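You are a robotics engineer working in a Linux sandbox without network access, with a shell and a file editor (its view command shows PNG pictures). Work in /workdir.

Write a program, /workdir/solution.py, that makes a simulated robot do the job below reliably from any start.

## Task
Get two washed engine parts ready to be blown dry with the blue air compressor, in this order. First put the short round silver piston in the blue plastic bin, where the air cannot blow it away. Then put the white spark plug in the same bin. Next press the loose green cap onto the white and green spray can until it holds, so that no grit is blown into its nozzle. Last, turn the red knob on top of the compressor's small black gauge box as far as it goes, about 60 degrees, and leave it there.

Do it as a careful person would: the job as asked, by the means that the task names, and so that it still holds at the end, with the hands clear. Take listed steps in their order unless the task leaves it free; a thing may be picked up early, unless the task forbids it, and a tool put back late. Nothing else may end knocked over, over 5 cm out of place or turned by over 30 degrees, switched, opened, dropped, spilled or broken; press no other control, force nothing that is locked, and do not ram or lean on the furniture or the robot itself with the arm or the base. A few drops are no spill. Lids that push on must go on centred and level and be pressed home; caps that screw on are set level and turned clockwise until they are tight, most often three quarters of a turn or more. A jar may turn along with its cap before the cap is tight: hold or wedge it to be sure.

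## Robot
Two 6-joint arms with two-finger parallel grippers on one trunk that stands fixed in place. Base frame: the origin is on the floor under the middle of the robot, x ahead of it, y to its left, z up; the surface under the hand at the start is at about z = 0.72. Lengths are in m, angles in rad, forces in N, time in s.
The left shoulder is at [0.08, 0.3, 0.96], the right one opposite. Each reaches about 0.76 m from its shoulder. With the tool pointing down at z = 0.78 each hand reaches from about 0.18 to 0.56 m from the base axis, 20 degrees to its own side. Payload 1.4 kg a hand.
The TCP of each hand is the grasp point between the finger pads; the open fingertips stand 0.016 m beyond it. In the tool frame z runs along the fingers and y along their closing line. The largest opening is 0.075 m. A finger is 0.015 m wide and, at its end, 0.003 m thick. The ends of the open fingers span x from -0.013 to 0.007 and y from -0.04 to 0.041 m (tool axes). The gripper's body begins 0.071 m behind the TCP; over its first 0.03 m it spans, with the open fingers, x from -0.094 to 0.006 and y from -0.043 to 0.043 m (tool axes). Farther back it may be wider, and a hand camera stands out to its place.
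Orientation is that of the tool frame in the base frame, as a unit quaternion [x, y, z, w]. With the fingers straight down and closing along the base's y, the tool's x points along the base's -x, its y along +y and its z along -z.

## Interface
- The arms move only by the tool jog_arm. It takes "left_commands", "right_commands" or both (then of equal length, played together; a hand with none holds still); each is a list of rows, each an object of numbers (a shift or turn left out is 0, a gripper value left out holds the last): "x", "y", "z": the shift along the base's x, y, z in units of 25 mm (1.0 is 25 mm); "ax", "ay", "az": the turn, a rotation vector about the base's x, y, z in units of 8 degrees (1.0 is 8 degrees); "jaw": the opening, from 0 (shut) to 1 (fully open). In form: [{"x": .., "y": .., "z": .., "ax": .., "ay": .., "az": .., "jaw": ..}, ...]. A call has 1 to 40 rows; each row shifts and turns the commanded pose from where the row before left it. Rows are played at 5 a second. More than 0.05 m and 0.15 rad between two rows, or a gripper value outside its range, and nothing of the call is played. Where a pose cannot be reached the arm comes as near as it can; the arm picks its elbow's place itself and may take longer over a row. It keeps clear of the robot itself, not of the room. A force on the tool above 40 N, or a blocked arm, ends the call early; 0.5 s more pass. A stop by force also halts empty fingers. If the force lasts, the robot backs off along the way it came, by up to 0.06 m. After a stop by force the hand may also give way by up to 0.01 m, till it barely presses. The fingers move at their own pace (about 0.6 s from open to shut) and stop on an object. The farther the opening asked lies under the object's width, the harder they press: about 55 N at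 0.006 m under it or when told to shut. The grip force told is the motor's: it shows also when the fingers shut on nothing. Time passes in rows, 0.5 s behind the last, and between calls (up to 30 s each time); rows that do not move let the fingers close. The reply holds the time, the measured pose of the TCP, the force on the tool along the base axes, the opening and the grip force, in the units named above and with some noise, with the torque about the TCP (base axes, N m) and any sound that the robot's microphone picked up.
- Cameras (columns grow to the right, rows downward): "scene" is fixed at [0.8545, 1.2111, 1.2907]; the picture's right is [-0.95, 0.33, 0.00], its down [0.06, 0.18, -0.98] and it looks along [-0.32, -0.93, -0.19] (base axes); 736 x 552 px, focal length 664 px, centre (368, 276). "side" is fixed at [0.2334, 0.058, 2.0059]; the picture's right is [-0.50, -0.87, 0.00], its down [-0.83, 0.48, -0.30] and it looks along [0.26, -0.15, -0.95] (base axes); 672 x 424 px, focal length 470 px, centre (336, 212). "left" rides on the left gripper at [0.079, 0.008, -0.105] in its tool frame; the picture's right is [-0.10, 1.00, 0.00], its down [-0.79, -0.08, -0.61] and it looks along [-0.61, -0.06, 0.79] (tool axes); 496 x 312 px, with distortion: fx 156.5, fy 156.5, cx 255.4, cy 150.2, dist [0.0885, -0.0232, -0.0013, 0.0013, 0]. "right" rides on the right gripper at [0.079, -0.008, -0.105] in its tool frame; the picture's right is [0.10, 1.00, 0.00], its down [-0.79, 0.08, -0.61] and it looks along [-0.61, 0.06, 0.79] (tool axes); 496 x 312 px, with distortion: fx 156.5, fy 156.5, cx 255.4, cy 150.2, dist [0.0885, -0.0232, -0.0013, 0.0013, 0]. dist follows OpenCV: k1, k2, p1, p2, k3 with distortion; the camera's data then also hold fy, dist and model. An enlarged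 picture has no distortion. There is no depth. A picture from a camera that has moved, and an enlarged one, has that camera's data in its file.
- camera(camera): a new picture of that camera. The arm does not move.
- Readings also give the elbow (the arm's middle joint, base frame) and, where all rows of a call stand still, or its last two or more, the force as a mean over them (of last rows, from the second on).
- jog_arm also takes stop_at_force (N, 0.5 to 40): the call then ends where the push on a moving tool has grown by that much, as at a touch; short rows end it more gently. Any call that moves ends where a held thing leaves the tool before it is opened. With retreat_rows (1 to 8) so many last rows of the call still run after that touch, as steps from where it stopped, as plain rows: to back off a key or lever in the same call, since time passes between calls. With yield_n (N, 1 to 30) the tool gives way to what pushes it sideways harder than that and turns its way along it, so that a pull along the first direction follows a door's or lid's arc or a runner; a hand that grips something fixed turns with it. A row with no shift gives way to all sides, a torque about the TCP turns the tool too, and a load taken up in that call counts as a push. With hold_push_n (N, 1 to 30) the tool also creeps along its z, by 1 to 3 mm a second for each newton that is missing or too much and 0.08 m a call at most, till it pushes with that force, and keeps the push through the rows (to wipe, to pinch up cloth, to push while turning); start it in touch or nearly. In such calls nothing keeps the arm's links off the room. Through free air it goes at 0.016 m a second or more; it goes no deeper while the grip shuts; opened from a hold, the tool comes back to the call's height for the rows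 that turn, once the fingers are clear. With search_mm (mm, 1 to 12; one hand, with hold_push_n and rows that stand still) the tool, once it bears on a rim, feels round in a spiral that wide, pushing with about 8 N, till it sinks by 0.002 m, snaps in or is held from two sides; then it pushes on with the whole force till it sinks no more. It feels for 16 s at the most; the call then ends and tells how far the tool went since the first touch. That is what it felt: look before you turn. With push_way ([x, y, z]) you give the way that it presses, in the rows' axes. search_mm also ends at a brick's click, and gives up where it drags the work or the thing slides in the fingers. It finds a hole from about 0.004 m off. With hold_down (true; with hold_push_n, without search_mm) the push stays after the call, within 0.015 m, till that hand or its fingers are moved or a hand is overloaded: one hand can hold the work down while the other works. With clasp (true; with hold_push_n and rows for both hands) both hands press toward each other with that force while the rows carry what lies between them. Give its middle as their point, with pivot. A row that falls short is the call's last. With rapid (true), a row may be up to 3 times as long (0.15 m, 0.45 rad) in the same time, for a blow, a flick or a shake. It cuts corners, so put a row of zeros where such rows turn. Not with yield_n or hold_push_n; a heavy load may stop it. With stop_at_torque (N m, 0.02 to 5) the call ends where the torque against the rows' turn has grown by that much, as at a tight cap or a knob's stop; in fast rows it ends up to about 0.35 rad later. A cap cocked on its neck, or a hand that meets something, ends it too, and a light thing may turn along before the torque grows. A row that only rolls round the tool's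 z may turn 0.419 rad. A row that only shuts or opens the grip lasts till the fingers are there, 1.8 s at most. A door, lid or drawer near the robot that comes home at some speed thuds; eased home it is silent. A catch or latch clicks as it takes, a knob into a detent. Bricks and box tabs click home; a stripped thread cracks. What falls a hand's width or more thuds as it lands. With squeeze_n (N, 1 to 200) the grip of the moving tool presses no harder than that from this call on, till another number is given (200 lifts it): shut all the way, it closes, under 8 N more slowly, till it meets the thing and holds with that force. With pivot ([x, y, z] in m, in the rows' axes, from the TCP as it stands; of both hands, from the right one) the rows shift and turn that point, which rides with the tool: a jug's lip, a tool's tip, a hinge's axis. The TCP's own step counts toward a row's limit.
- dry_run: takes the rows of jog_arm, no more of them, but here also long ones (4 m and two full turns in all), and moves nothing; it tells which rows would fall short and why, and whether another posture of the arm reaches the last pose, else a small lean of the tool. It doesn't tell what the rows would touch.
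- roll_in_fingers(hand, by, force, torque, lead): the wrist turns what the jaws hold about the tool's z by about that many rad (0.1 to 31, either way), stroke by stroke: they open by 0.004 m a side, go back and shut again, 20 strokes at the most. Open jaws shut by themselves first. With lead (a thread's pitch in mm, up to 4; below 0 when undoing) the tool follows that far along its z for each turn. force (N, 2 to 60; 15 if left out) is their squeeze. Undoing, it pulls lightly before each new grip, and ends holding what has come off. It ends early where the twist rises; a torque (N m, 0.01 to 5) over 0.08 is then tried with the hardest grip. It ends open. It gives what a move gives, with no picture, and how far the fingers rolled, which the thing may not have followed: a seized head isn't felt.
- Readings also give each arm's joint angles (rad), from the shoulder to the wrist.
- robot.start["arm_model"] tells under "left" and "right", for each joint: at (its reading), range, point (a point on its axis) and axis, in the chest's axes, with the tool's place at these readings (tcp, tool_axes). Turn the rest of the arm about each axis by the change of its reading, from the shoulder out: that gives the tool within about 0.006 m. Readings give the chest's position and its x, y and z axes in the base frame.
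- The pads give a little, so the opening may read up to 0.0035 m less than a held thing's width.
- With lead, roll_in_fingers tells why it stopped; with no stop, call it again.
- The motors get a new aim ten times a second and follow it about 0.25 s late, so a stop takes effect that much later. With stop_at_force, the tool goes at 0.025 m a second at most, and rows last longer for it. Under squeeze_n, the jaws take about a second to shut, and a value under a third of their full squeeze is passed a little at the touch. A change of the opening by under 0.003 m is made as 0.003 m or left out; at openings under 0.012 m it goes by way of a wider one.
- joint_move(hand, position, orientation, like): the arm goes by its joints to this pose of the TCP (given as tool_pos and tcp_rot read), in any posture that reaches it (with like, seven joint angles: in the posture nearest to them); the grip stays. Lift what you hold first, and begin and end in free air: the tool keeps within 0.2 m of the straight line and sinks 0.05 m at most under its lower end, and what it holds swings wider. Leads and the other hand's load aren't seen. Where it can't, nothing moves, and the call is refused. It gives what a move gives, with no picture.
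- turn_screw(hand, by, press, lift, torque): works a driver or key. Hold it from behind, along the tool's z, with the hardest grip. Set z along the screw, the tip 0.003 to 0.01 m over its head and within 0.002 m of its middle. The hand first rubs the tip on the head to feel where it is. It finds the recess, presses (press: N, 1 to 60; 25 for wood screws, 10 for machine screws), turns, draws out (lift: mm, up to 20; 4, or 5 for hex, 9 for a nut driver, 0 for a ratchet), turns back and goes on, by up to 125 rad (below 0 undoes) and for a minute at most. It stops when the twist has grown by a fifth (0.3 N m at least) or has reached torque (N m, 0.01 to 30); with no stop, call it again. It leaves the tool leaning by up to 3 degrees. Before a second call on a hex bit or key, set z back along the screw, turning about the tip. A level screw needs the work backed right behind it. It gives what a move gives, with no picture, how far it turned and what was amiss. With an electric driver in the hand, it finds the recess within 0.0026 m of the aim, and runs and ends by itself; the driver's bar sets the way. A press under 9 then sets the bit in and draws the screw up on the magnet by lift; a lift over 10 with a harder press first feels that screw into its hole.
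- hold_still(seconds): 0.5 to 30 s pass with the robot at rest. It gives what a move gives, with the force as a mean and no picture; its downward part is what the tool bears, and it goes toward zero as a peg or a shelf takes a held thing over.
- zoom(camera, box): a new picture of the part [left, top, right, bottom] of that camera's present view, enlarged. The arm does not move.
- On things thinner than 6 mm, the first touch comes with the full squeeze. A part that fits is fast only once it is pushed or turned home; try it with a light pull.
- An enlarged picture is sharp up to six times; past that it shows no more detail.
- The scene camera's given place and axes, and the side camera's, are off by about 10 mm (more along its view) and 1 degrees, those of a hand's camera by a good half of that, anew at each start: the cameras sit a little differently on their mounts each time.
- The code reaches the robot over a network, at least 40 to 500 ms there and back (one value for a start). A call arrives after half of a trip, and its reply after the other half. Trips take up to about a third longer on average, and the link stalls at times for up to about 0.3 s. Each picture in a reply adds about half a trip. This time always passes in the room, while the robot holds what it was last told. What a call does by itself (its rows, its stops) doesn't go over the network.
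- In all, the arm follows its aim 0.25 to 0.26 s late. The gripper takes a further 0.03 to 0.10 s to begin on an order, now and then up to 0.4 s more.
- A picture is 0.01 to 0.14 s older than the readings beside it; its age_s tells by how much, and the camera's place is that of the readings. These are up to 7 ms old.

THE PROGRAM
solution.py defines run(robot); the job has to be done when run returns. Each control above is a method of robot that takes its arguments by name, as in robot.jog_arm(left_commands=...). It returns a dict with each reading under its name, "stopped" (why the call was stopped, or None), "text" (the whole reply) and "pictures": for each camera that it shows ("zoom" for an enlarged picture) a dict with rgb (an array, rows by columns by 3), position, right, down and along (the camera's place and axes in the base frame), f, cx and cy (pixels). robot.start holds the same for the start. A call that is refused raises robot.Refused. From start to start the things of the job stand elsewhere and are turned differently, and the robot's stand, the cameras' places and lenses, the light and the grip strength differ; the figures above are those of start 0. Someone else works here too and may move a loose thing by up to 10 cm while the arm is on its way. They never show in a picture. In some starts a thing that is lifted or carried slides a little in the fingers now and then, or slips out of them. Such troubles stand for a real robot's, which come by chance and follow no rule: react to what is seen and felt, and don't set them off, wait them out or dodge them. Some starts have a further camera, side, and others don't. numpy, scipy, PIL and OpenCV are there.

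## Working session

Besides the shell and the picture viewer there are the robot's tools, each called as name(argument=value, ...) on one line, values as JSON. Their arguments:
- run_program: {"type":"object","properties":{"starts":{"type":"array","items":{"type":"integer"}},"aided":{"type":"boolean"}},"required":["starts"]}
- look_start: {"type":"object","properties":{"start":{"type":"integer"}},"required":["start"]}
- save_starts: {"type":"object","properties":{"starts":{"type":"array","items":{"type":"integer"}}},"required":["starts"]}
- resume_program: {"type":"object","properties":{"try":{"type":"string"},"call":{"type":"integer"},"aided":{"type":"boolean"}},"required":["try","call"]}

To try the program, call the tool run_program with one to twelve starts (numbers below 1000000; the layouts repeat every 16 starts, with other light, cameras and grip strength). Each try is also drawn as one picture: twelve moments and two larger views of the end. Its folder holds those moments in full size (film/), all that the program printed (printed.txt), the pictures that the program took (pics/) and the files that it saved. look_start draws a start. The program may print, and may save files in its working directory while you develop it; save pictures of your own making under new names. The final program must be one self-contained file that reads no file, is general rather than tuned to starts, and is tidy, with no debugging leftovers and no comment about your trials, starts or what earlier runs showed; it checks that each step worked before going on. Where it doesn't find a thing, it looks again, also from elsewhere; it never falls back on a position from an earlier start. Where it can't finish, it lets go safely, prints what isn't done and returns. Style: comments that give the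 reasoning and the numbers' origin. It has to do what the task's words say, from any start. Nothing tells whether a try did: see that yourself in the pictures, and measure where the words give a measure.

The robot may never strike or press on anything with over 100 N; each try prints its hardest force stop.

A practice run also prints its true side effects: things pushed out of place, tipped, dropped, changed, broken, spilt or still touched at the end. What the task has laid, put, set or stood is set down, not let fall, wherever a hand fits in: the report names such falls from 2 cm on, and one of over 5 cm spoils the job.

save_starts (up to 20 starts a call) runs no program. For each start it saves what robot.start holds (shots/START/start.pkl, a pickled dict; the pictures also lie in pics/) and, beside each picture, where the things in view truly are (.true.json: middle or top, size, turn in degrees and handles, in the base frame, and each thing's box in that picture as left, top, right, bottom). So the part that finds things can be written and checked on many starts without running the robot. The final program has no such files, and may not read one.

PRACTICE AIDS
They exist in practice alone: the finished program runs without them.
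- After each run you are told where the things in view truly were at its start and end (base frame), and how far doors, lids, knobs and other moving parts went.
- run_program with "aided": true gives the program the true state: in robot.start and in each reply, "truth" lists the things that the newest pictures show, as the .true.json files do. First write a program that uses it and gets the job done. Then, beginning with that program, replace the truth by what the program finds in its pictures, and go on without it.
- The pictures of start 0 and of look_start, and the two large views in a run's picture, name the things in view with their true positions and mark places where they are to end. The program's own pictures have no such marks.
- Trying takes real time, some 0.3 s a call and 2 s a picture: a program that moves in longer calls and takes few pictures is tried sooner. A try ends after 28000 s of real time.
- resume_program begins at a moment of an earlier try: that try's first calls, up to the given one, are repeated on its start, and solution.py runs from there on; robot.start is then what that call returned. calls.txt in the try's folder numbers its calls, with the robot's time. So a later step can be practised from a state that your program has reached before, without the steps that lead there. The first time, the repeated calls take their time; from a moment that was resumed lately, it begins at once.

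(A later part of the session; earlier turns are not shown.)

```bash
cd /workdir && cat src/e_seeing.py
```

```text
# ---------------------------------------------------------------- finding the things
# A thing is found where its edges and colours fit the pictures best. An edge point is a row of
# four vectors: its place, the edge's direction and the normals of the two faces that meet there.

def ring(radius, height, count, face=Z):
    angle = (np.arange(count) + 0.5) * 2 * np.pi / count
    out = np.stack([np.cos(angle), np.sin(angle), 0 * angle], -1)
    return np.stack([radius * out + height * Z, np.cross(Z, out), out, face + 0 * out], 1)


def line(a, b, count, *faces):
    a, b = np.array(a, float), np.array(b, float)
    points = a + (b - a) * (np.arange(count)[:, None] + 0.5) / count
    return np.stack(np.broadcast_arrays(points, unit(b - a), faces[0], faces[-1]), 1)


def bin_edges():
    edges = []
    (x, y), (fx, fy) = BIN_HALF, (0.0705, 0.1155)
    for s in (-1, 1):
        edges += [line((s * x, -y, BIN_H), (s * x, y, BIN_H), 12, Z), line((s * fx, -fy, 0), (s * fx, fy, 0), 10, s * X),
                  line((-fx, s * fy, 0), (fx, s * fy, 0), 6, s * Y)]
        edges += [line((s * fx, t * fy, 0), (s * fx, t * fy, BIN_H), 6, s * X, t * Y) for t in (-1, 1)]
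    edges += [line((-x, y, BIN_H), (x, y, BIN_H), 8, Z), line((-.055, -fy, BIN_SILL), (.055, -fy, BIN_SILL), 8, -Y)]
    return np.concatenate(edges)


def ridge_edges():
    """The ridge across the knob's top, which lies along the knob's x."""
    x, y, z = 0.0128, 0.004, 0.0122
    edges = []
    for s in (-1, 1):
        edges += [line((-x, s * y, z), (x, s * y, z), 6, Z), line((s * x, -y, z), (s * x, y, z), 2, Z)]
        edges += [line((s * x, t * y, 0.004), (s * x, t * y, z), 2, s * X, t * Y) for t in (-1, 1)]
    return np.concatenate(edges)


class Look:
    """What a thing looks like: edges, round walls (radius, from, to, points) and coloured spots."""

    def __init__(self, edges, walls, spots, step):
        self.edges, self.walls, self.spots, self.step = np.concatenate(edges), walls, spots, step

    def outline(self, eye):
        """Places, directions and visibility of the edge points for eyes (n, 3) in the thing's frame."""
        shape = (len(eye),) + self.edges[:, 0].shape
        points, ways = [np.broadcast_to(self.edges[:, 0], shape)], [np.broadcast_to(self.edges[:, 1], shape)]
        sight = eye[:, None] - self.edges[:, 0]
        seen = [((sight * self.edges[:, 2]).sum(-1) > 0) | ((sight * self.edges[:, 3]).sum(-1) > 0)]
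        away, bearing = np.hypot(eye[:, 0], eye[:, 1]), np.arctan2(eye[:, 1], eye[:, 0])
        for radius, low, high, count in self.walls:
            for s in (-1, 1):  # a round wall's outline lies where the sight grazes it
                angle = bearing + s * np.arccos(np.minimum(radius / away, 1))
                foot = radius * np.stack([np.cos(angle), np.sin(angle), 0 * angle], -1)
                points.append(foot[:, None] + np.linspace(low, high, count)[:, None] * Z)
                ways.append(np.broadcast_to(Z, points[-1].shape))
                seen.append(np.repeat((away > 1.5 * radius)[:, None], count, 1))
        return np.concatenate(points, 1), np.concatenate(ways, 1), np.concatenate(seen, 1)


def dots(radius, height, count=6):
    return ring(radius, height, count)[:, 0]


LOOKS = {
    'piston': Look([ring(0.0297, 0.0235, 32), ring(0.03, -0.0235, 16, -Z)], [(0.03, -0.015, 0.018, 4)],
                   [('grey', 0.3, dots(0.018, 0.0235))], 0.005),
    'cap': Look([ring(0.031, 0.022, 24), ring(0.032, -0.023, 24, -Z)], [(0.032, -0.018, 0.016, 5)],
                [('green', 1, np.r_[dots(0.022, 0.017), dots(0.022, -0.015)])], 0.005),
    'can': Look([ring(CAN_R, 0.003, 16, -Z), ring(CAN_R, 0.1235, 24, -Z), ring(0.0165, 0.147, 12), ring(0.0078, CAN_H, 8)],
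                [(CAN_R, 0.015, 0.115, 8)], [('grey', 0.3, dots(0.015, 0.14))], 0.005),
    'plug': Look([ring(0.005, 0.035, 4)], [(0.00525, -0.025, 0, 5), (0.005, 0.02, 0.033, 3)],
                 [('white', 1, np.outer(np.linspace(-.024, 0, 5), Z)), ('white', -0.5, np.outer((.02, .026, .032), Z))], 0.003),
    'bin': Look([bin_edges()], [], [('blue', 1, np.array([(x, y, z) for x in (-.06, .06) for y in (-.1, 0, .1) for z in (.01, .06)]))],
                0.01),
    'knob': Look([ring(0.014, -0.011, 16, -Z), ridge_edges()], [(0.0135, -0.009, -0.001, 3)],
                 [('red', 1, np.r_[dots(0.008, -0.006), [0.008 * Z]])], 0.004),
}


def colour_map(view, kind, scale):
    """How much each pixel is of a kind, from 0 to 1; scale is in pixels a metre."""
    rgb = cv2.GaussianBlur(view.rgb.astype(np.float32), (0, 0), 0.8)
    if kind == 'white':  # brighter than what lies within 1 cm on either side
        light = np.log(rgb.min(2) + 10)
        disc = cv2.getStructuringElement(cv2.MORPH_ELLIPSE, (int(0.011 * scale) * 2 + 3,) * 2)
        return np.clip((cv2.morphologyEx(light, cv2.MORPH_TOPHAT, disc) - 0.08) / 0.25, 0, 1)
    # A colour cast lifts one channel by up to 15 % over the others, a paint by 35 % and more.
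    leads = (rgb - np.maximum(np.roll(rgb, 1, 2), np.roll(rgb, 2, 2))) / (rgb + 10)
    paints = np.clip((leads - 0.14) / 0.14, 0, 1)
    return 1 - paints.max(2) if kind == 'grey' else paints[..., ('red', 'green', 'blue').index(kind)].copy()


def edge_map(view, blur, contrast):
    """The edges' directions as doubled angles, of length 1 where they are well over that contrast."""
    light = cv2.GaussianBlur(np.log(view.rgb.astype(np.float32) + 20), (0, 0), blur)
    gx, gy = (cv2.Scharr(light, -1, *d) * (np.hypot(blur, 1) * 2.5 / 32) for d in ((1, 0), (0, 1)))
    xx, yy, xy = (gx * gx).mean(2), (gy * gy).mean(2), (gx * gy).mean(2)
    return np.dstack([yy - xx, -2 * xy]) / (xx + yy + contrast ** 2)[..., None]


def sampled(image, pixels, how=cv2.INTER_LINEAR):
    pixels = pixels.astype(np.float32) - 0.5
    return np.concatenate([cv2.remap(image, pixels[k:k + 30000], None, how) for k in range(0, len(pixels), 30000)])


def looked_up(view, key, pixels):
    """Values of a map of the picture, which is made when it is first asked for."""
    if key not in view.maps:
        view.maps[key] = (edge_map(view, *key[1:]) if key[0] == 'edge' else colour_map(view, *key)).astype(np.float32)
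    return sampled(view.maps[key], pixels)


def ranges(name, pose, eye, rays):
    """How far rays from the eye go before they meet a thing (9 m if they miss it)."""
    _, low, high = SHAPES[name]
    to, size = pose[0] + pose[1] @ np.add(low, high) / 2 - eye, np.linalg.norm(np.subtract(high, low)) / 2
    abreast = rays @ to
    found, gone = np.full(len(rays), 9.0), np.maximum(abreast - size, 0)
    going = np.flatnonzero(to @ to - np.maximum(abreast, 0) ** 2 < size ** 2)
    for _ in range(30):
        gap = from_thing(name, pose, eye + rays[going] * gone[going, None], 0.02)
        gone[going] += gap
        found[going[gap < 0.001]] = gone[going[gap < 0.001]]
        going = going[(gap >= 0.001) & (gone[going] < abreast[going] + size)]
    return found


def shade(views, things):
    """Notes in each view how far it sees at every second pixel, before the hand or these things."""
    for view in views:
        if 'rays' not in view.maps:
            view.maps['rays'] = view.local_rays(np.indices(view.size // 2).T.reshape(-1, 2) * 2 + 1)
        view.limit = 9.0 * cv2.resize(view.free, tuple(view.size // 2), interpolation=cv2.INTER_NEAREST)
        for name, pose in things.items():
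            key = name, pose[0].tobytes(), view.pose[0].tobytes()
            if key not in view.maps:
                view.maps[key] = ranges(name, pose, view.pose[0], view.maps['rays'] @ view.pose[1].T).reshape(view.limit.shape)
            view.limit = np.minimum(view.limit, view.maps[key])
        view.limit = cv2.erode(view.limit.astype(np.float32), np.ones((3, 3)), borderValue=0)


def in_sight(view, points, pixels):
    return sampled(view.limit, pixels / 2, cv2.INTER_NEAREST) > np.linalg.norm(points - view.pose[0], axis=-1) - 0.004


def pixels_a_metre(view, position):
    # Rounded to steps of a third, so that the maps made for it are used again.
    scale = view.focal[0] / np.clip(np.linalg.norm(position.mean(0) - view.pose[0]), 0.1, 1)
    return 1.33 ** np.round(np.log(scale) / np.log(1.33))


def colour_fit(name, pose, views, doubt=0.5):
    """For a stack of poses: how well the thing's colours show where they should.

    Here and in edge_fit, so many blank views as `doubt` are counted in, against chance fits."""
    total = 0
    for kind, weight, spots in LOOKS[name].spots:
        points = pose[0][:, None] + spots @ np.swapaxes(pose[1], -1, -2)
        sums, counts = 0, 0
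        for view in views:
            pixels = view.project(points)
            seen = in_sight(view, points, pixels)
            key = kind, pixels_a_metre(view, pose[0]) if kind == 'white' else 0
            sums, counts = sums + (looked_up(view, key, pixels) * seen).sum(1), counts + seen.sum(1)
        total = total + weight * sums / (counts + doubt * len(spots))
    return total


def edge_fit(name, pose, views, within, doubt=2):
    """For a stack of poses: the share of the thing's edges that show within that distance."""
    sums, counts, possible = 0, 0, 0
    back = np.swapaxes(pose[1], -1, -2)
    for view in views:
        points, ways, seen = LOOKS[name].outline(apply(back, view.pose[0] - pose[0]))
        possible = possible + seen.sum(1)
        points = pose[0][:, None] + points @ back
        pixels = view.project(points)
        way = unit(view.project(points + 0.001 * ways @ back) - pixels)
        seen &= in_sight(view, points, pixels)
        blur = max(0.7, round(0.5 * within * pixels_a_metre(view, pose[0]), 1))
        edge = looked_up(view, ('edge', blur, 0.07 if within > 0.001 else 0.15), pixels)
        agree = edge[..., 0] * (way[..., 0] ** 2 - way[..., 1] ** 2) + edge[..., 1] * 2 * way[..., 0] * way[..., 1]
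        sums, counts = sums + (agree * seen).sum(1), counts + seen.sum(1)
    return sums / (counts + doubt * possible / len(views))


def refined(name, pose, views, shifts, turns=(), reach=0.006):
    """The best-fitting pose near one, shifted along and turned about the given directions."""
    shifts, turns = np.reshape(shifts, (-1, 3)), np.reshape(turns, (-1, 3))
    size = np.linalg.norm(SHAPES[name][2])
    pattern = np.random.default_rng(0).uniform(-1, 1, (40 * (len(shifts) + len(turns)), len(shifts) + len(turns)))
    pattern[0] = 0
    while True:
        x = pattern * reach
        poses = pose[0] + x[:, :len(shifts)] @ shifts, rot(x[:, len(shifts):] @ turns / size) @ pose[1]
        within = 0.004 if reach > 0.004 else 0.002 if reach > 0.0012 else 0.0008
        fits = edge_fit(name, poses, views, within)
        k = (fits + 0.5 * colour_fit(name, poses, views)).argmax()
        pose, reach = (poses[0][k], poses[1][k]), reach * 0.6
        if reach < 0.0003:
            return pose


def fit(name, pose, views, doubt=0.05):
    """How well a thing's edges and colours fit the pictures at a pose."""
    poses = pose[0][None], pose[1][None]
    return edge_fit(name, poses, views, 0.002, doubt)[0], colour_fit(name, poses, views, doubt)[0]


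def fits(name, pose, views):
    """Whether the thing is there. A true fit has over 0.5 of the edges, a chance one about 0.2."""
    edges, colours = fit(name, pose, views, 0.15)
    return edges > 0.38 and colours > 0.4 * LOOKS[name].spots[0][1]


def shown(name, pose, view):
    """The share of a thing's outline that would show in a view."""
    points, _, seen = LOOKS[name].outline(((view.pose[0] - pose[0]) @ pose[1])[None])
    points = pose[0] + points @ pose[1].T
    return in_sight(view, points, view.project(points))[seen].mean()


def search(name, views, low, high, height, resting=UPRIGHT):
    """The best-fitting pose of a thing at that height, within a rectangle of the bench."""
    step = LOOKS[name].step
    count = 48 if name == 'bin' else 24 if name == 'knob' or abs(resting[2, 2]) < 0.7 else 1
    x, y = np.meshgrid(*[np.arange(a, b, step) for a, b in zip(low, high)])
    places = np.c_[x.ravel(), y.ravel(), np.full(x.size, height)]
    turns = about(2, np.arange(count) * 2 * np.pi / count) @ resting
    # The colours narrow it down, first at any one turn, then at each; the edges decide.
    colours = np.max([colour_fit(name, (places, R), views) for R in turns[::max(1, count // 6)]], 0)
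    places = places[np.argsort(-colours)[:max(400, (colours > 0.7 * colours.max()).sum() // (count if name != 'piston' else 1))]]
    poses = np.repeat(places, count, 0), np.tile(turns, (len(places), 1, 1))
    colours = colour_fit(name, poses, views)
    keep = np.argsort(-colours)[:None if name in ('piston', 'can') else 3000]
    poses = poses[0][keep], poses[1][keep]
    fits = edge_fit(name, poses, views, 1.2 * step) + colours[keep]
    found = []
    for _ in range(3):
        k = fits.argmax()
        found.append(refined(name, (poses[0][k], poses[1][k]), views, [X, Y], [Z] if count > 1 else (), 1.2 * step))
        alike = (poses[1] * poses[1][k]).sum((1, 2)) > 2.6  # turned by less than 37 degrees
        fits[(np.linalg.norm(poses[0] - poses[0][k], axis=1) < 2.5 * step) & alike] = -9
    return max(found, key=lambda pose: sum(fit(name, pose, views, 1)))


def best_of(name, views, low, high):
    """The best-fitting pose of a loose thing on the bench; a piston or a cap may have fallen over."""
    if name not in ROUND:
        return search(name, views, low, high, BENCH)
    found = []
    for resting in (LYING,) if name == 'plug' else (UPRIGHT, LYING):
        found.append(search(name, views, low, high, BENCH + below_middle(name, resting), resting))
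        if fit(name, found[-1], views, 0.5)[0] > 0.55 and fits(name, found[-1], views):
            break
    return max(found, key=lambda pose: sum(fit(name, pose, views, 0.5)))
```

```bash
cd /workdir && cat src/f_transfer.py
```

```text
# ---------------------------------------------------------------- choosing a grasp and a set-down
# The bin's walls and the arm's short reach leave few ways to set a thing down in it, so the grasp
# is chosen together with the set-down. Costs are in units of "just worth avoiding".

def over(value, limit, scale):
    return (np.maximum(value - limit, 0) / scale) ** 2


def joint_cost(q):
    return (beyond_range(q) / 0.02) ** 2 + (beyond_range(q, 0.25) / 0.4) ** 2


def cramp_cost(gaps):
    # The hand is where it is thought to be within about 3 mm, and so are the things.
    return (over(0.022, gaps, 0.013) + over(0.009, gaps, 0.0015)).sum(-1)


def raised(pose, height):
    return pose[0] + height * Z, pose[1]


def single(poses):
    return poses[0][0], poses[1][0]


def openings(name):
    """The openings with which a thing is approached and let go."""
    return (0.034, 0.026) if name == 'plug' else (OPEN, min(OPEN, 2 * ROUND[name][0] + 0.008))


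def grasps(name, pose, x):
    """Tool poses on a round thing, with the fingers closing across its axis, and its pose in the hand.

    x holds the heading, the lean, and two numbers that are 0 for the surest grasp and 1 or -1
    for the most daring one."""
    heading, lean, u, v = x.T
    radius, half = ROUND[name]
    axis = pose[1][:, 2]
    standing = abs(axis[2]) > 0.7
    if not standing:
        along = np.arctan2(axis[1], axis[0])
        heading = along + np.pi * np.round((heading - along) / np.pi)
    if name == 'plug':
        # u moves the grasp from the hexagon toward the terminal. v banks the hand about the plug,
        # which gains room beside it. The fingertips' lower corners go right down to the bench.
        bank = 0.26 * v
        R = attitude(heading, lean, bank)
        down = -about(2, heading) @ about(0, bank) @ Z
        depth = (radius - 0.001 - 0.011 * np.abs(np.sin(bank))) / np.cos(bank)
        corner = R @ (0.0015, 0, 0.016) + R @ X * 0.0065 * np.clip(lean / 0.2, -1, 1)[:, None]
        position = pose[0] + np.outer(0.008 - 0.028 * np.abs(u), axis) + down * depth[:, None] - corner
    else:
        # u moves the grasp up toward the thing's top, v out toward the fingers' ends.
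        R = attitude(heading, lean)
        position = pose[0] + np.outer(np.abs(u) * (half - 0.009) * standing, Z) - R @ Z * (0.009 * np.abs(v) - 0.001)[:, None]
    # A round thing's frame may be turned about its axis: here so that its y is the closing line.
    thing = np.stack([np.cross(R @ Y, axis), R @ Y, axis + 0 * position], -1)
    return (position, R), compose(inverse((position, R)), (pose[0], thing))


class Target:
    """Where a thing may be let go: in a rectangle of a frame, over a level, so far tilted and so high."""

    def __init__(self, frame, half, level, rest, pitch=0.0, roll=0.0, fall=0.0, hover=0.025, onto=None):
        self.frame, self.level, self.rest, self.hover, self.onto = frame, level, rest, hover, onto
        self.low = [-half[0], -half[1], -np.pi, -pitch, -roll, 0]
        self.high = [half[0], half[1], np.pi, pitch, roll, fall]

    def poses(self, name, held, x):
        """The thing's poses, and how far its middle sinks when it is let go."""
        # Of a lying thing's two ends, the one that lay ahead in the hand stays ahead.
        ahead = np.where(held[1][..., 0, 2] > 0, -1, 1) if abs(self.rest[2, 2]) < 0.7 else 1
        R = about(2, x[:, 2]) @ about(0, x[:, 4]) @ about(1, x[:, 3] + ahead * np.arccos(self.rest[2, 2]))
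        height = below_middle(name, R) + x[:, 5]
        position = self.frame[0] * (1, 1, 0) + np.c_[x[:, :2], self.level + height] @ self.frame[1].T
        return (position, R), height - below_middle(name, self.rest)


def into_bin(things, name, rest):
    # A plug may be let go at any slant; a piston rights itself from the 14 degrees allowed here.
    slant = (0.7, 0.9) if name == 'plug' else (0.25, 0.1)
    return Target(things['bin'], np.subtract(BIN_HALF, ROUND[name][0] + 0.008), BENCH + BIN_FLOOR, rest, *slant, 0.04)


def onto_can(things):
    return Target(things['can'], (0, 0), BENCH + CAN_SEAT, UPRIGHT, hover=CAN_H + 0.012 - CAN_SEAT, onto='can')


class Transfer:
    """The ways to take a thing and let it go at a target, each given by ten numbers, and their costs."""

    def __init__(self, arm, things, name, target, held=None, avoid=()):
        self.arm, self.name, self.pose, self.target, self.held, self.avoid = arm, name, things.get(name), target, held, avoid
        others = {n: pose for n, pose in things.items() if n != name}
        self.taking = Space(arm, others, openings(name)[0])
        others.pop(target.onto, None)
        self.setting = Space(arm, others, openings(name)[1], floor=BENCH + BIN_FLOOR)
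        self.lift = 0.03 if name == 'plug' else 0.05  # the fingertips are then about 15 mm over the thing
        self.body = body_spheres(name)
        self.low, self.high = target.low + [-np.pi, -0.6, 0, -1], target.high + [np.pi, 1.0, 1, 1]

    def poses(self, x):
        grasp, held = (None, self.held) if self.held else grasps(self.name, self.pose, x[:, 6:])
        thing, fall = self.target.poses(self.name, held, x)
        return SimpleNamespace(grasp=grasp, held=held, thing=thing, fall=fall, release=compose(thing, inverse(held)))

    def stations(self, p):
        """The room and the joint readings at and over the set-down, and at and over the grasp."""
        ends = [(self.setting, p.release, self.target.hover)] + ([] if self.held else [(self.taking, p.grasp, self.lift)])
        return [(space, np.array([self.arm.cal.readings_for(raised(pose, h)) for h in (0, lift)])) for space, pose, lift in ends]

    def quick_cost(self, x):
        p = self.poses(x)
        # Falls are noted from 2 cm on and spoil the job from 5 cm on.
        cost = p.fall / 0.004 + np.minimum(over(p.fall, 0.014, 0.002), 9) + over(p.fall, 0.032, 0.002)
        cost += (x[:, 3] ** 2 + x[:, 4] ** 2) / (0.5 if self.name == 'plug' else 0.1) ** 2
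        # The calibration is best where the wrist is neither swung nor rolled far.
        cost += sum(joint_cost(q).sum(0) + (q[0, :, 4] / 0.8) ** 2 + (q[0, :, 5] / 1.6) ** 2 for _, q in self.stations(p))
        if not self.held:
            # Leaning back, the hand would hide the can behind the cap.
            cost += over(0.2, x[:, 7], 0.15) * (self.name == 'cap')
            cost += (x[:, 7] / 0.9) ** 2 + 1.5 * x[:, 8] ** 2 + (6 if self.name == 'plug' else 1.5) * x[:, 9] ** 2
            cost += sum(over(0.5, np.abs(x[:, 6] - heading), 0.25) for heading in self.avoid)
        return cost

    def cost(self, x):
        p = self.poses(x)
        load = self.setting.distances(placed_all(p.thing, self.body)) - self.body[:, 3]
        cost = self.quick_cost(x) + cramp_cost(load[:, :-1].min(-1))
        for space, q in self.stations(p):
            gaps = space.gaps(q).min(0)
            cost += cramp_cost(gaps[:, :-1].min(-1)) + over(-0.003, gaps[:, -1].min(-1), 0.001)
            cost += over(0.013, gaps[:, -1, FINGERS:].min(-1), 0.003)
        return cost

    def choices(self, cells=None, rounds=40):
        return cheapest(self.cost, self.low, self.high, self.quick_cost, cells, rounds)

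    def plan(self, x):
        p = self.poses(x[None])
        return SimpleNamespace(x=x, cost=self.cost(x[None])[0], fall=p.fall[0], release=single(p.release), thing=single(p.thing),
                               held=self.held or single(p.held), grasp=p.grasp and single(p.grasp))


def leaving_room(piston, plug):
    """The piston's way into the bin that is best together with the plug's after it."""
    (xa, costs_a), (xb, costs_b) = piston.choices((0.012, 0.012), 80), plug.choices((0.02, 0.02, 1.0), 80)
    later = plug.poses(xb)
    points = np.concatenate([placed_all(later.release, plug.setting.spheres), placed_all(later.thing, plug.body)], 1)
    radii = np.r_[plug.setting.spheres[:, 3], plug.body[:, 3]]
    for i, x in enumerate(xa):
        gaps = from_thing('piston', at_rest('piston', piston.plan(x).thing, BENCH + BIN_FLOOR), points, 0.07) - radii
        costs_a[i] += (costs_b + cramp_cost(gaps.min(-1, keepdims=True))).min()
    return xa[costs_a.argmin()]


def at_rest(name, pose, level):
    """The pose that a round thing takes on a level, from one a little over it or aslant."""
    axis = pose[1][:, 2]
    rest = LYING if name == 'plug' or abs(axis[2]) < 0.7 else UPRIGHT if axis[2] > 0 else UPSIDE_DOWN
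    return np.r_[pose[0][:2], level + below_middle(name, rest)], about(2, np.arctan2(axis[1], axis[0])) @ rest


def viewpoint(arm, things, name, point, size, earlier=(), lowest=0.92):
    """Joint readings for a clear view of a point, unlike the earlier ones in side and wrist posture."""
    space = Space(arm, things, arm.opening, arm.load)
    hiding = Space(arm, {n: pose for n, pose in things.items() if n != name}, arm.opening)
    best_way = np.array([0, -np.sin(0.4), np.cos(0.4)])  # the fingers fill the picture's lower half

    def quick(q):
        eye, R = arm.cal.camera(q, arm.mount)
        to = point - eye
        cost = joint_cost(q) + over(np.linalg.norm(unit(to) - R @ best_way, axis=1), 0.1, 0.12)
        cost += ((np.linalg.norm(to, axis=1) - 0.2) / 0.1) ** 2 + (((q - arm.q) * LEVER / 0.25) ** 2).sum(1)
        cost += over(unit(to)[:, 2], -0.75, 0.25)  # from above, an error in height matters least
        for other in earlier:
            cost += over(0.6, np.linalg.norm(unit(to) - unit(point - arm.cal.camera(other, arm.mount)[0]), axis=1), 0.25)
            cost += over(0.8, np.linalg.norm((q - other)[:, 3:], axis=1), 0.4)
        return cost

    def cost(q):
        eye = arm.cal.camera(q, arm.mount)[0]
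        gaps, t = space.gaps(q).min(-1), np.linspace(0.05, 0.95, 19)
        clear = hiding.distances(eye[:, None] + (point - eye)[:, None] * t[:, None])[:, :-1].min(1)
        return (quick(q) + over(0.045, gaps[:, :-1], 0.005).sum(1) + over(lowest - BENCH, gaps[:, -1], 0.01)
                + over(size * t + 0.005, clear, 0.012).sum(1))

    return cheapest(cost, Q_LOW, Q_HIGH, quick, rounds=14)[0][0]


def placed_all(poses, spheres):
    return poses[0][:, None] + spheres[:, :3] @ np.swapaxes(poses[1], 1, 2)
```

```bash
cd /workdir && cat src/g_job.py
```

```text
# ---------------------------------------------------------------- the job

# Poses (x, y, z, heading, lean, bank) from which the left hand surveys the bench. They lie well
# over anything on it and put each wrist joint through much of its range, as calibration needs.
SURVEY = [(.38, .42, .97, 0, 5, 0), (.47, .45, .98, -40, 15, 5), (.54, .34, .98, -70, 10, 25), (.50, .30, .96, 35, 15, -20),
          (.42, .26, 1.02, -10, 10, 0), (.57, .22, 1.0, -30, 35, 0), (.52, .16, 1.0, 35, 30, 0), (.45, .11, .98, -75, 10, 10),
          (.32, .12, 1.0, -15, 5, 0), (.34, .24, 1.1, -35, 45, 0), (.40, .14, 1.16, -70, 65, 0), (.52, .2, 1.14, -70, 55, 30)]
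WORK_AREA = (0.2, -0.22), (0.8, 0.62)            # the part of the bench that the left arm can reach
LOOSE = 'bin', 'can', 'cap', 'piston', 'plug'    # big before small: what is found hides what lies behind it
KNOB_HEIGHT = BENCH + 0.406
ASIDE = np.array([0.7, 0.1, 1.7, 1.1, 0, 0])     # the left arm's joints when it is out of the way
SQUEEZE = {'piston': 30, 'plug': 30, 'cap': 15}  # N; the thin cap gives under more


def others(things, *names):
    return {name: pose for name, pose in things.items() if name not in names}


def middle(name, pose):
    return pose[0] + pose[1] @ np.add(*SHAPES[name][1:]) / 2


def go(arm, things, q, within=0.01, upright=None):
    space = Space(arm, things, arm.opening, arm.load)
    arm.follow(space.route(arm.q, q, upright), space, within)


def station(arm):
    """A picture for calibration, with the part enlarged that lies ahead of the fingers."""
    arm.play([], rest=1)
    whole = arm.look()
    return whole, arm.look(np.tile(whole.size, 2) * (0.25, 0, 0.75, 0.5))


def calibrated(arm, things, stations, point):
    """Calibrates an arm, with more pictures of a point on the bench till it is sure; gives the views."""
    for _ in range(4):
        if len(stations) >= 9:
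            spots = level(arm.cal, *calibrate(arm.cal, stations))
            if spots >= 40 and arm.cal.doubt[12:].max() < 0.004:
                return [arm.cal.place(view) for pair in stations for view in pair]
        for _ in range(max(3, 9 - len(stations))):
            go(arm, things, viewpoint(arm, things, None, point, -1, [whole.q for whole, _ in stations], 0.94))
            stations.append(station(arm))
    raise Failed('the %s hand could not be calibrated' % arm.side)


class Job:
    def __init__(self, robot):
        self.left, self.right = Arm(robot, 'left'), Arm(robot, 'right')
        self.left.other, self.right.other = self.right, self.left
        self.things = {}     # where everything stands, in the left arm's frame
        self.held = None     # name and pose in the hand of what the left hand holds
        self.changes = 0     # counts the things found moved; a plan is good while it stays the same

    # ------------------------------------------------------------ knowing where things are

    def survey(self):
        arm, stations = self.left, []
        position, R = arm.pose
        arm.follow(arm.line((np.r_[position[:2], max(position[2], 0.96)], R)), within=0.01)
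        for *position, heading, lean, bank in SURVEY:
            q = arm.cal.readings_for((np.array(position), attitude(*np.radians([heading, lean, bank]))))
            arm.follow(np.linspace(arm.q, q, 8), within=0.01)
            stations.append(station(arm))
        views = calibrated(arm, {}, stations, np.array([0.45, 0.3, BENCH]))
        arm.margin = 0.0
        for name in LOOSE:
            shade(views, self.things)
            self.things[name] = best_of(name, views, *WORK_AREA)
        # What lies farther out than the job's things has not been looked at, so the hands keep out.
        self.things['beyond'] = X * (max(pose[0][0] for pose in self.things.values()) + 0.14), np.eye(3)
        # The survey sees the knob only from afar, so it takes closer looks to place the compressor.
        knob, earlier = search('knob', views, (0.3, -0.45), (0.8, 0.05), KNOB_HEIGHT), []
        while len(earlier) < 2 or not fits('knob', knob, views[-4:]):
            if len(earlier) == 5:
                raise Failed("the compressor's knob was not found")
            self.things['compressor'] = knob[0], np.eye(3)
            earlier.append(viewpoint(arm, self.things, 'compressor', knob[0], 0.02, earlier))
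            go(arm, self.things, earlier[-1])
            views += arm.look_at(knob[0], 0.06)
            shade(views, {})
            knob = search('knob', views, knob[0][:2] - 0.08, knob[0][:2] + 0.08, KNOB_HEIGHT)
        self.things['compressor'] = knob[0], np.eye(3)

    def in_bin(self, name):
        local = compose(inverse(self.things['bin']), self.things[name])[0]
        return name != 'bin' and (np.abs(local[:2]) < BIN_HALF).all()

    def update(self, name, views, area=None):
        """Sets a thing's pose by these views, searching round it if need be. Tells whether it showed."""
        shade(views, others(self.things, name, 'beyond'))
        old = self.things[name]
        pose = refined(name, old, views, [X, Y], [Z] if name == 'bin' or abs(old[1][2, 2]) < 0.7 else ())
        if not fits(name, pose, views):
            # Someone may have moved it by 0.1 m.
            pose = best_of(name, views, *(area or (old[0][:2] - 0.13, old[0][:2] + 0.13)))
            if not fits(name, pose, views):
                return False
        self.things[name] = pose
        turn = np.linalg.norm(np.cross(old[1][:, 2], pose[1][:, 2])) + 2 * (name == 'bin') * np.linalg.norm(old[1] - pose[1])
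        self.changes += bool(np.linalg.norm(pose[0] - old[0]) > 0.012 or turn > 0.2)
        return True

    def look(self, name):
        """Looks at a thing from where the hand is, and checks what else is in full view."""
        views = self.left.look_at(middle(name, self.things[name]), 0.015 + 0.5 * np.ptp(SHAPES[name][1:], axis=0).max())
        for other in LOOSE:
            if other != name and other in self.things:
                shade(views, others(self.things, other, 'beyond'))
                if shown(other, self.things[other], views[0]) > 0.7 and not fits(other, self.things[other], views):
                    self.update(other, views)
        return self.update(name, views)

    def find(self, name):
        """Gets a good look at a thing from above: from several sides if need be, then all over the bench."""
        arm, earlier = self.left, []
        for attempt in range(7):
            if attempt == 4:
                views = []
                for *position, heading, lean, bank in SURVEY:
                    go(arm, self.things, arm.cal.readings_for((np.array(position), attitude(*np.radians([heading, lean, bank])))))
                    views += station(arm)
                self.update(name, views, WORK_AREA)
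            earlier.append(viewpoint(arm, self.things, name, middle(name, self.things[name]), 0.035, earlier[-2:]))
            go(arm, self.things, earlier[-1])
            changes = self.changes
            if self.look(name):
                if self.changes == changes:
                    return
                earlier = []
        raise Failed('the %s was not found' % name)

    # ------------------------------------------------------------ carrying

    def target(self, name):
        if name == 'cap':
            return onto_can(self.things)
        pose = compose(self.left.pose, self.held[1]) if self.held else self.things[name]
        return into_bin(self.things, name, at_rest(name, pose, BENCH)[1] if name == 'piston' else LYING)

    def transfer(self, name):
        return Transfer(self.left, self.things, name, self.target(name), self.held and self.held[1])

    def best_way(self, name):
        transfer = self.transfer(name)
        if name == 'piston':
            return leaving_room(transfer, Transfer(self.left, others(self.things, name), 'plug', into_bin(self.things, 'plug', LYING)))
        return transfer.choices((0.02, 0.02, 1.0), 60 if name == 'plug' else 20)[0][0]

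    def take(self, name):
        """Grasps a thing and lifts it off. Gives the way to set it down, or None if it has to begin anew."""
        arm = self.left
        x, changes = self.best_way(name), self.changes
        transfer = self.transfer(name)
        arm.play([], rest=1, jaw=openings(name)[0], squeeze_n=200)
        go(arm, self.things, arm.cal.readings_for(raised(transfer.plan(x).grasp, transfer.lift)), 0.002)
        if not self.look(name) or self.changes != changes:
            return None
        plan = self.transfer(name).plan(x)
        arm.settle(arm.cal.readings_for(raised(plan.grasp, transfer.lift)), 0.002)
        arm.follow(arm.line(plan.grasp), within=0.0015, pace=0.01)
        arm.play([], rest=2, jaw=0, squeeze_n=SQUEEZE[name])
        # The pads give by up to 3.5 mm; the plug is 10 to 18.5 mm thick.
        least, most = (0.006, 0.021) if name == 'plug' else 2 * ROUND[name][0] + np.array([-0.007, 0.003])
        if not least < arm.width < most:
            self.let_go(name, transfer.lift)
            return None
        position, R = compose(inverse(arm.pose), compose(plan.grasp, plan.held))
        self.held = name, (position * (1, 0, 1), R)  # the fingers have centred it
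        arm.load, arm.least_width = placed(self.held[1], transfer.body), least
        del self.things[name]
        arm.follow(arm.line(raised(arm.pose, 0.015)), within=0.01, pace=0.01)
        return x

    def put(self, name, x):
        """Carries the held thing to its place and sets it down."""
        arm, held = self.left, self.held[1]
        place = 'can' if name == 'cap' else 'bin'
        upright = None if name == 'plug' or abs(compose(arm.pose, held)[1][2, 2]) < 0.7 else held[1][:, 2]
        for _ in range(4):
            # Once in the bin the camera sees only its wall, so the last look is from over the rim.
            transfer, changes = self.transfer(name), self.changes
            over_it = raised(transfer.plan(x).release, transfer.target.hover if name == 'cap' else 0.15)
            go(arm, self.things, np.clip(arm.cal.readings_for(over_it), Q_LOW, Q_HIGH), 0.005, upright)
            if not self.look(place):
                self.find(place)
            if self.changes == changes:
                break
            x = self.best_way(name)
        transfer = self.transfer(name)
        self.set_down(transfer.plan(x), transfer.target, upright)

    def set_down(self, plan, target, upright=None):
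        arm, name = self.left, self.held[0]
        go(arm, self.things, arm.cal.readings_for(raised(plan.release, target.hover)), 0.002, upright)
        arm.follow(arm.line(raised(plan.release, -0.001)), within=0.002, pace=0.008)
        self.things[name] = at_rest(name, plan.thing, target.level)
        self.let_go(name, 0.025 if name == 'plug' else 0.05)

    def let_go(self, name, rise):
        arm = self.left
        self.held = arm.load = None
        arm.play([], rest=2, jaw=openings(name)[1], squeeze_n=200)
        arm.follow(arm.line(raised(arm.pose, rise)), within=0.004, pace=0.008)

    def carry(self, name, arrived):
        """Takes a thing to its place, again if it is lost on the way, till it is seen to have arrived."""
        for _ in range(8):
            self.find(name)
            if arrived():
                return
            try:
                x = self.take(name)
                if x is not None:
                    self.put(name, x)
            except Slipped:
                pose = compose(self.left.pose, self.held[1])
                self.things[name] = at_rest(name, pose, BENCH)
                self.let_go(name, 0.03)
        raise Failed('the %s did not get to its place' % name)

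    # ------------------------------------------------------------ the cap

    def on_can(self):
        off = self.things['cap'][0] - self.things['can'][0]
        return np.linalg.norm(off[:2]) < 0.01 and off[2] > CAN_SEAT

    def cap_can(self):
        arm, since = self.left, len(self.left.sounds)
        for _ in range(4):
            self.carry('cap', self.on_can)
            # The cap sinks by only 1 mm as it takes, so the proof is its snap.
            if any('snap' in sound for sound in arm.sounds[since:]):
                return
            self.press()
        raise Failed('the cap did not snap on')

    def press(self):
        """Presses on the middle of the cap with the fingertips, harder by degrees, till it snaps."""
        arm, tip = self.left, np.array([0.008, 0, 0.016])  # with the hand leaning, this corner touches
        arm.play([], rest=1, jaw=0.012)
        space = Space(arm, others(self.things, 'can', 'cap'), arm.opening)

        def touching(x, height=0.0):
            R = attitude(x[..., 0], x[..., 1])
            return self.things['cap'][0] + (ROUND['cap'][1] + height) * Z - R @ tip, R

        def quick(x):
            q = np.array([arm.cal.readings_for(touching(x, h)) for h in (0, 0.02)])
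            return joint_cost(q).sum(0) + ((x[:, 1] - 0.2) / 0.2) ** 2 + (q[0, :, 4] / 0.1) ** 2 + q[0, :, 5] ** 2

        x = cheapest(lambda x: quick(x) + cramp_cost(space.gaps(arm.cal.readings_for(touching(x))).min(-1)),
                     (-np.pi, 0.2), (np.pi, 1.0), quick, rounds=8)[0][0]
        changes = self.changes
        go(arm, self.things, arm.cal.readings_for(touching(x, 0.02)), 0.002)
        if not self.look('cap') or self.changes != changes:
            return
        arm.follow(arm.line(touching(x, 0.004)), within=0.002, pace=0.006)
        arm.run([arm.cal.readings_for(touching(x, -0.003))], rest=2)
        # Just aiming deeper would push sideways, too, and tip the can: the wrist is much softer
        # across the tool than along it. So each joint is wound up by its share of a plumb force.
        start, touch, since = arm.aim, compose(arm.pose, (tip, np.eye(3)))[0], len(arm.sounds)
        newton = -jacobian(arm.side, arm.q, tip)[2] / STIFFNESS
        for force in range(4, 36, 4):  # a push fit takes up to about 25 N
            stopped = arm.play(np.linspace(arm.aim, start + force * newton, 4)[1:], rest=2)
            drift = np.linalg.norm(compose(arm.pose, (tip, np.eye(3)))[0] - touch)
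            if stopped or drift > 0.009 or any('snap' in sound for sound in arm.sounds[since:]):
                break
        if not stopped:
            arm.play(np.linspace(arm.aim, start, 7)[1:], rest=1)
        arm.follow(arm.line(touching(x, 0.03)), within=0.005, pace=0.01)

    # ------------------------------------------------------------ the knob

    def turn_knob(self):
        """The right hand takes the knob by its round foot and swings about it, stroke by stroke."""
        arm, things = self.right, dict(self.things)
        go(self.left, things, ASIDE)
        # The hand may start within 1 cm of the tank, so it first backs straight off.
        position, R = arm.pose
        back = np.clip(arm.line((position - 0.05 * X, R)), np.minimum(Q_LOW, arm.q), np.maximum(Q_HIGH, arm.q))
        arm.follow(back, within=0.01, pace=0.01)
        calibrated(arm, things, [], (things['bin'][0] + things['can'][0]) / 2 + (0, 0.05, 0.03))
        arm.play([], rest=1, jaw=0.05)
        first, turned = self.see_knob(things), 0.0
        arm.margin = 0.0
        # A light grip slips at the knob's stop and so cannot force it; a stiff knob gets a firmer one.
        for squeeze in (15, 15, 20, 30, 45, 60):
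            swung, before = self.stroke(things, squeeze), turned
            turned = (first - self.see_knob(things) + 1) % np.pi - 1
            # It is at its stop if it has come about 60 degrees and has not kept up with the hand.
            if turned > np.radians(52) and turned - before < swung - np.radians(10):
                return
        raise Failed('the knob went only %.0f degrees' % np.degrees(turned))

    def see_knob(self, things):
        """Looks at the knob from two sides or more, sets its place and gives the angle of its ridge."""
        arm, earlier, views = self.right, [], []
        for _ in range(5):
            place = things['compressor'][0]
            earlier.append(viewpoint(arm, things, None if 'knob' not in things else 'knob', place + 0.03 * Z, 0, earlier))
            go(arm, things, earlier[-1])
            views += arm.look_at(place, 0.05)
            shade(views, {})
            knob = search('knob', views, place[:2] - 0.06, place[:2] + 0.06, place[2])
            knob = refined('knob', knob, views, np.eye(3), [Z], 0.008)
            if len(earlier) > 1 and fits('knob', knob, views):
                things['knob'], things['compressor'] = knob, (knob[0], np.eye(3))
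                return np.arctan2(knob[1][1, 0], knob[1][0, 0])
        raise Failed('the right hand did not find the knob')

    def stroke(self, things, squeeze):
        """One clockwise swing about the knob; gives how far the hand went while it held it."""
        arm = self.right

        def gripping(heading, height=0.0):
            # The knob is too high to be taken from above. Leaning by 66 degrees, the fingertips'
            # lower corners go 9 mm past its axis and 3.5 mm over the gauge box.
            R = attitude(heading, 1.15)
            corner = things['knob'][0] + about(2, heading) @ (0.009, 0, height - 0.0085)
            return arm.cal.readings_for((corner - R @ (0.008, 0, 0.016), R))

        headings = np.radians(np.arange(30, -60, -2.0))
        gaps = Space(arm, others(things, 'knob'), arm.opening).gaps(gripping(headings))[..., FINGERS:].min((1, 2))
        free = (gaps > 0.018) & (beyond_range(gripping(headings)) + beyond_range(gripping(headings, 0.03)) == 0)
        headings = headings[free][:22]
        if len(headings) < 8:
            raise Failed('there is no room to turn the knob')
        # Looks from both ends of the swing place the knob best for this posture of the arm.
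        views = []
        for heading in headings[[-1, 0]]:
            go(arm, things, gripping(heading, 0.03), 0.003)
            views += arm.look_at(things['knob'][0], 0.04)
        shade(views, {})
        knob = refined('knob', things['knob'], views, np.eye(3), [Z], 0.01)
        if fits('knob', knob, views):
            things['knob'] = knob
        arm.follow(np.linspace(arm.q, gripping(headings[0]), 4), within=0.002, pace=0.01)
        arm.play([], rest=2, jaw=0, squeeze_n=squeeze)
        start = arm.pose[1]
        if 0.02 < arm.width < 0.032:  # the foot is 28 mm across
            path = gripping(headings[::2])
            arm.run((arm.q + path - path[0])[1:], rest=1)
        swung = -rotvec(arm.pose[1] @ start.T)[2]
        arm.play([], rest=2, jaw=0.05, squeeze_n=200)
        arm.follow(arm.line(raised(arm.pose, 0.03)), within=0.005, pace=0.01)
        return swung

    # ------------------------------------------------------------ giving up

    def put_back(self):
        """Sets down what the left hand holds, on a free part of the bench near it."""
        name, held = self.held
        pose = compose(self.left.pose, held)
        target = Target((pose[0], np.eye(3)), (0.2, 0.2), BENCH, at_rest(name, pose, BENCH)[1], 0.3, 0.1)
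        transfer = Transfer(self.left, self.things, name, target, held)
        self.set_down(transfer.plan(transfer.choices()[0][0]), target)


def run(robot):
    job = Job(robot)
    steps = [('put the piston in the bin', lambda: job.carry('piston', lambda: job.in_bin('piston'))),
             ('put the spark plug in the bin', lambda: job.carry('plug', lambda: job.in_bin('plug'))),
             ('press the cap onto the can', job.cap_can),
             ('turn the knob', job.turn_knob)]
    try:
        job.survey()
        while steps:
            steps[0][1]()
            steps.pop(0)
        print('The job is done.')
    except (Failed, robot.Refused) as trouble:
        print('Stopped, because %s. Not done: %s.' % (trouble, '; '.join(what for what, _ in steps)))
        if job.held:
            try:
                job.put_back()
            except (Failed, robot.Refused) as trouble:
                print('It could not be set down in good order: %s.' % trouble)
```

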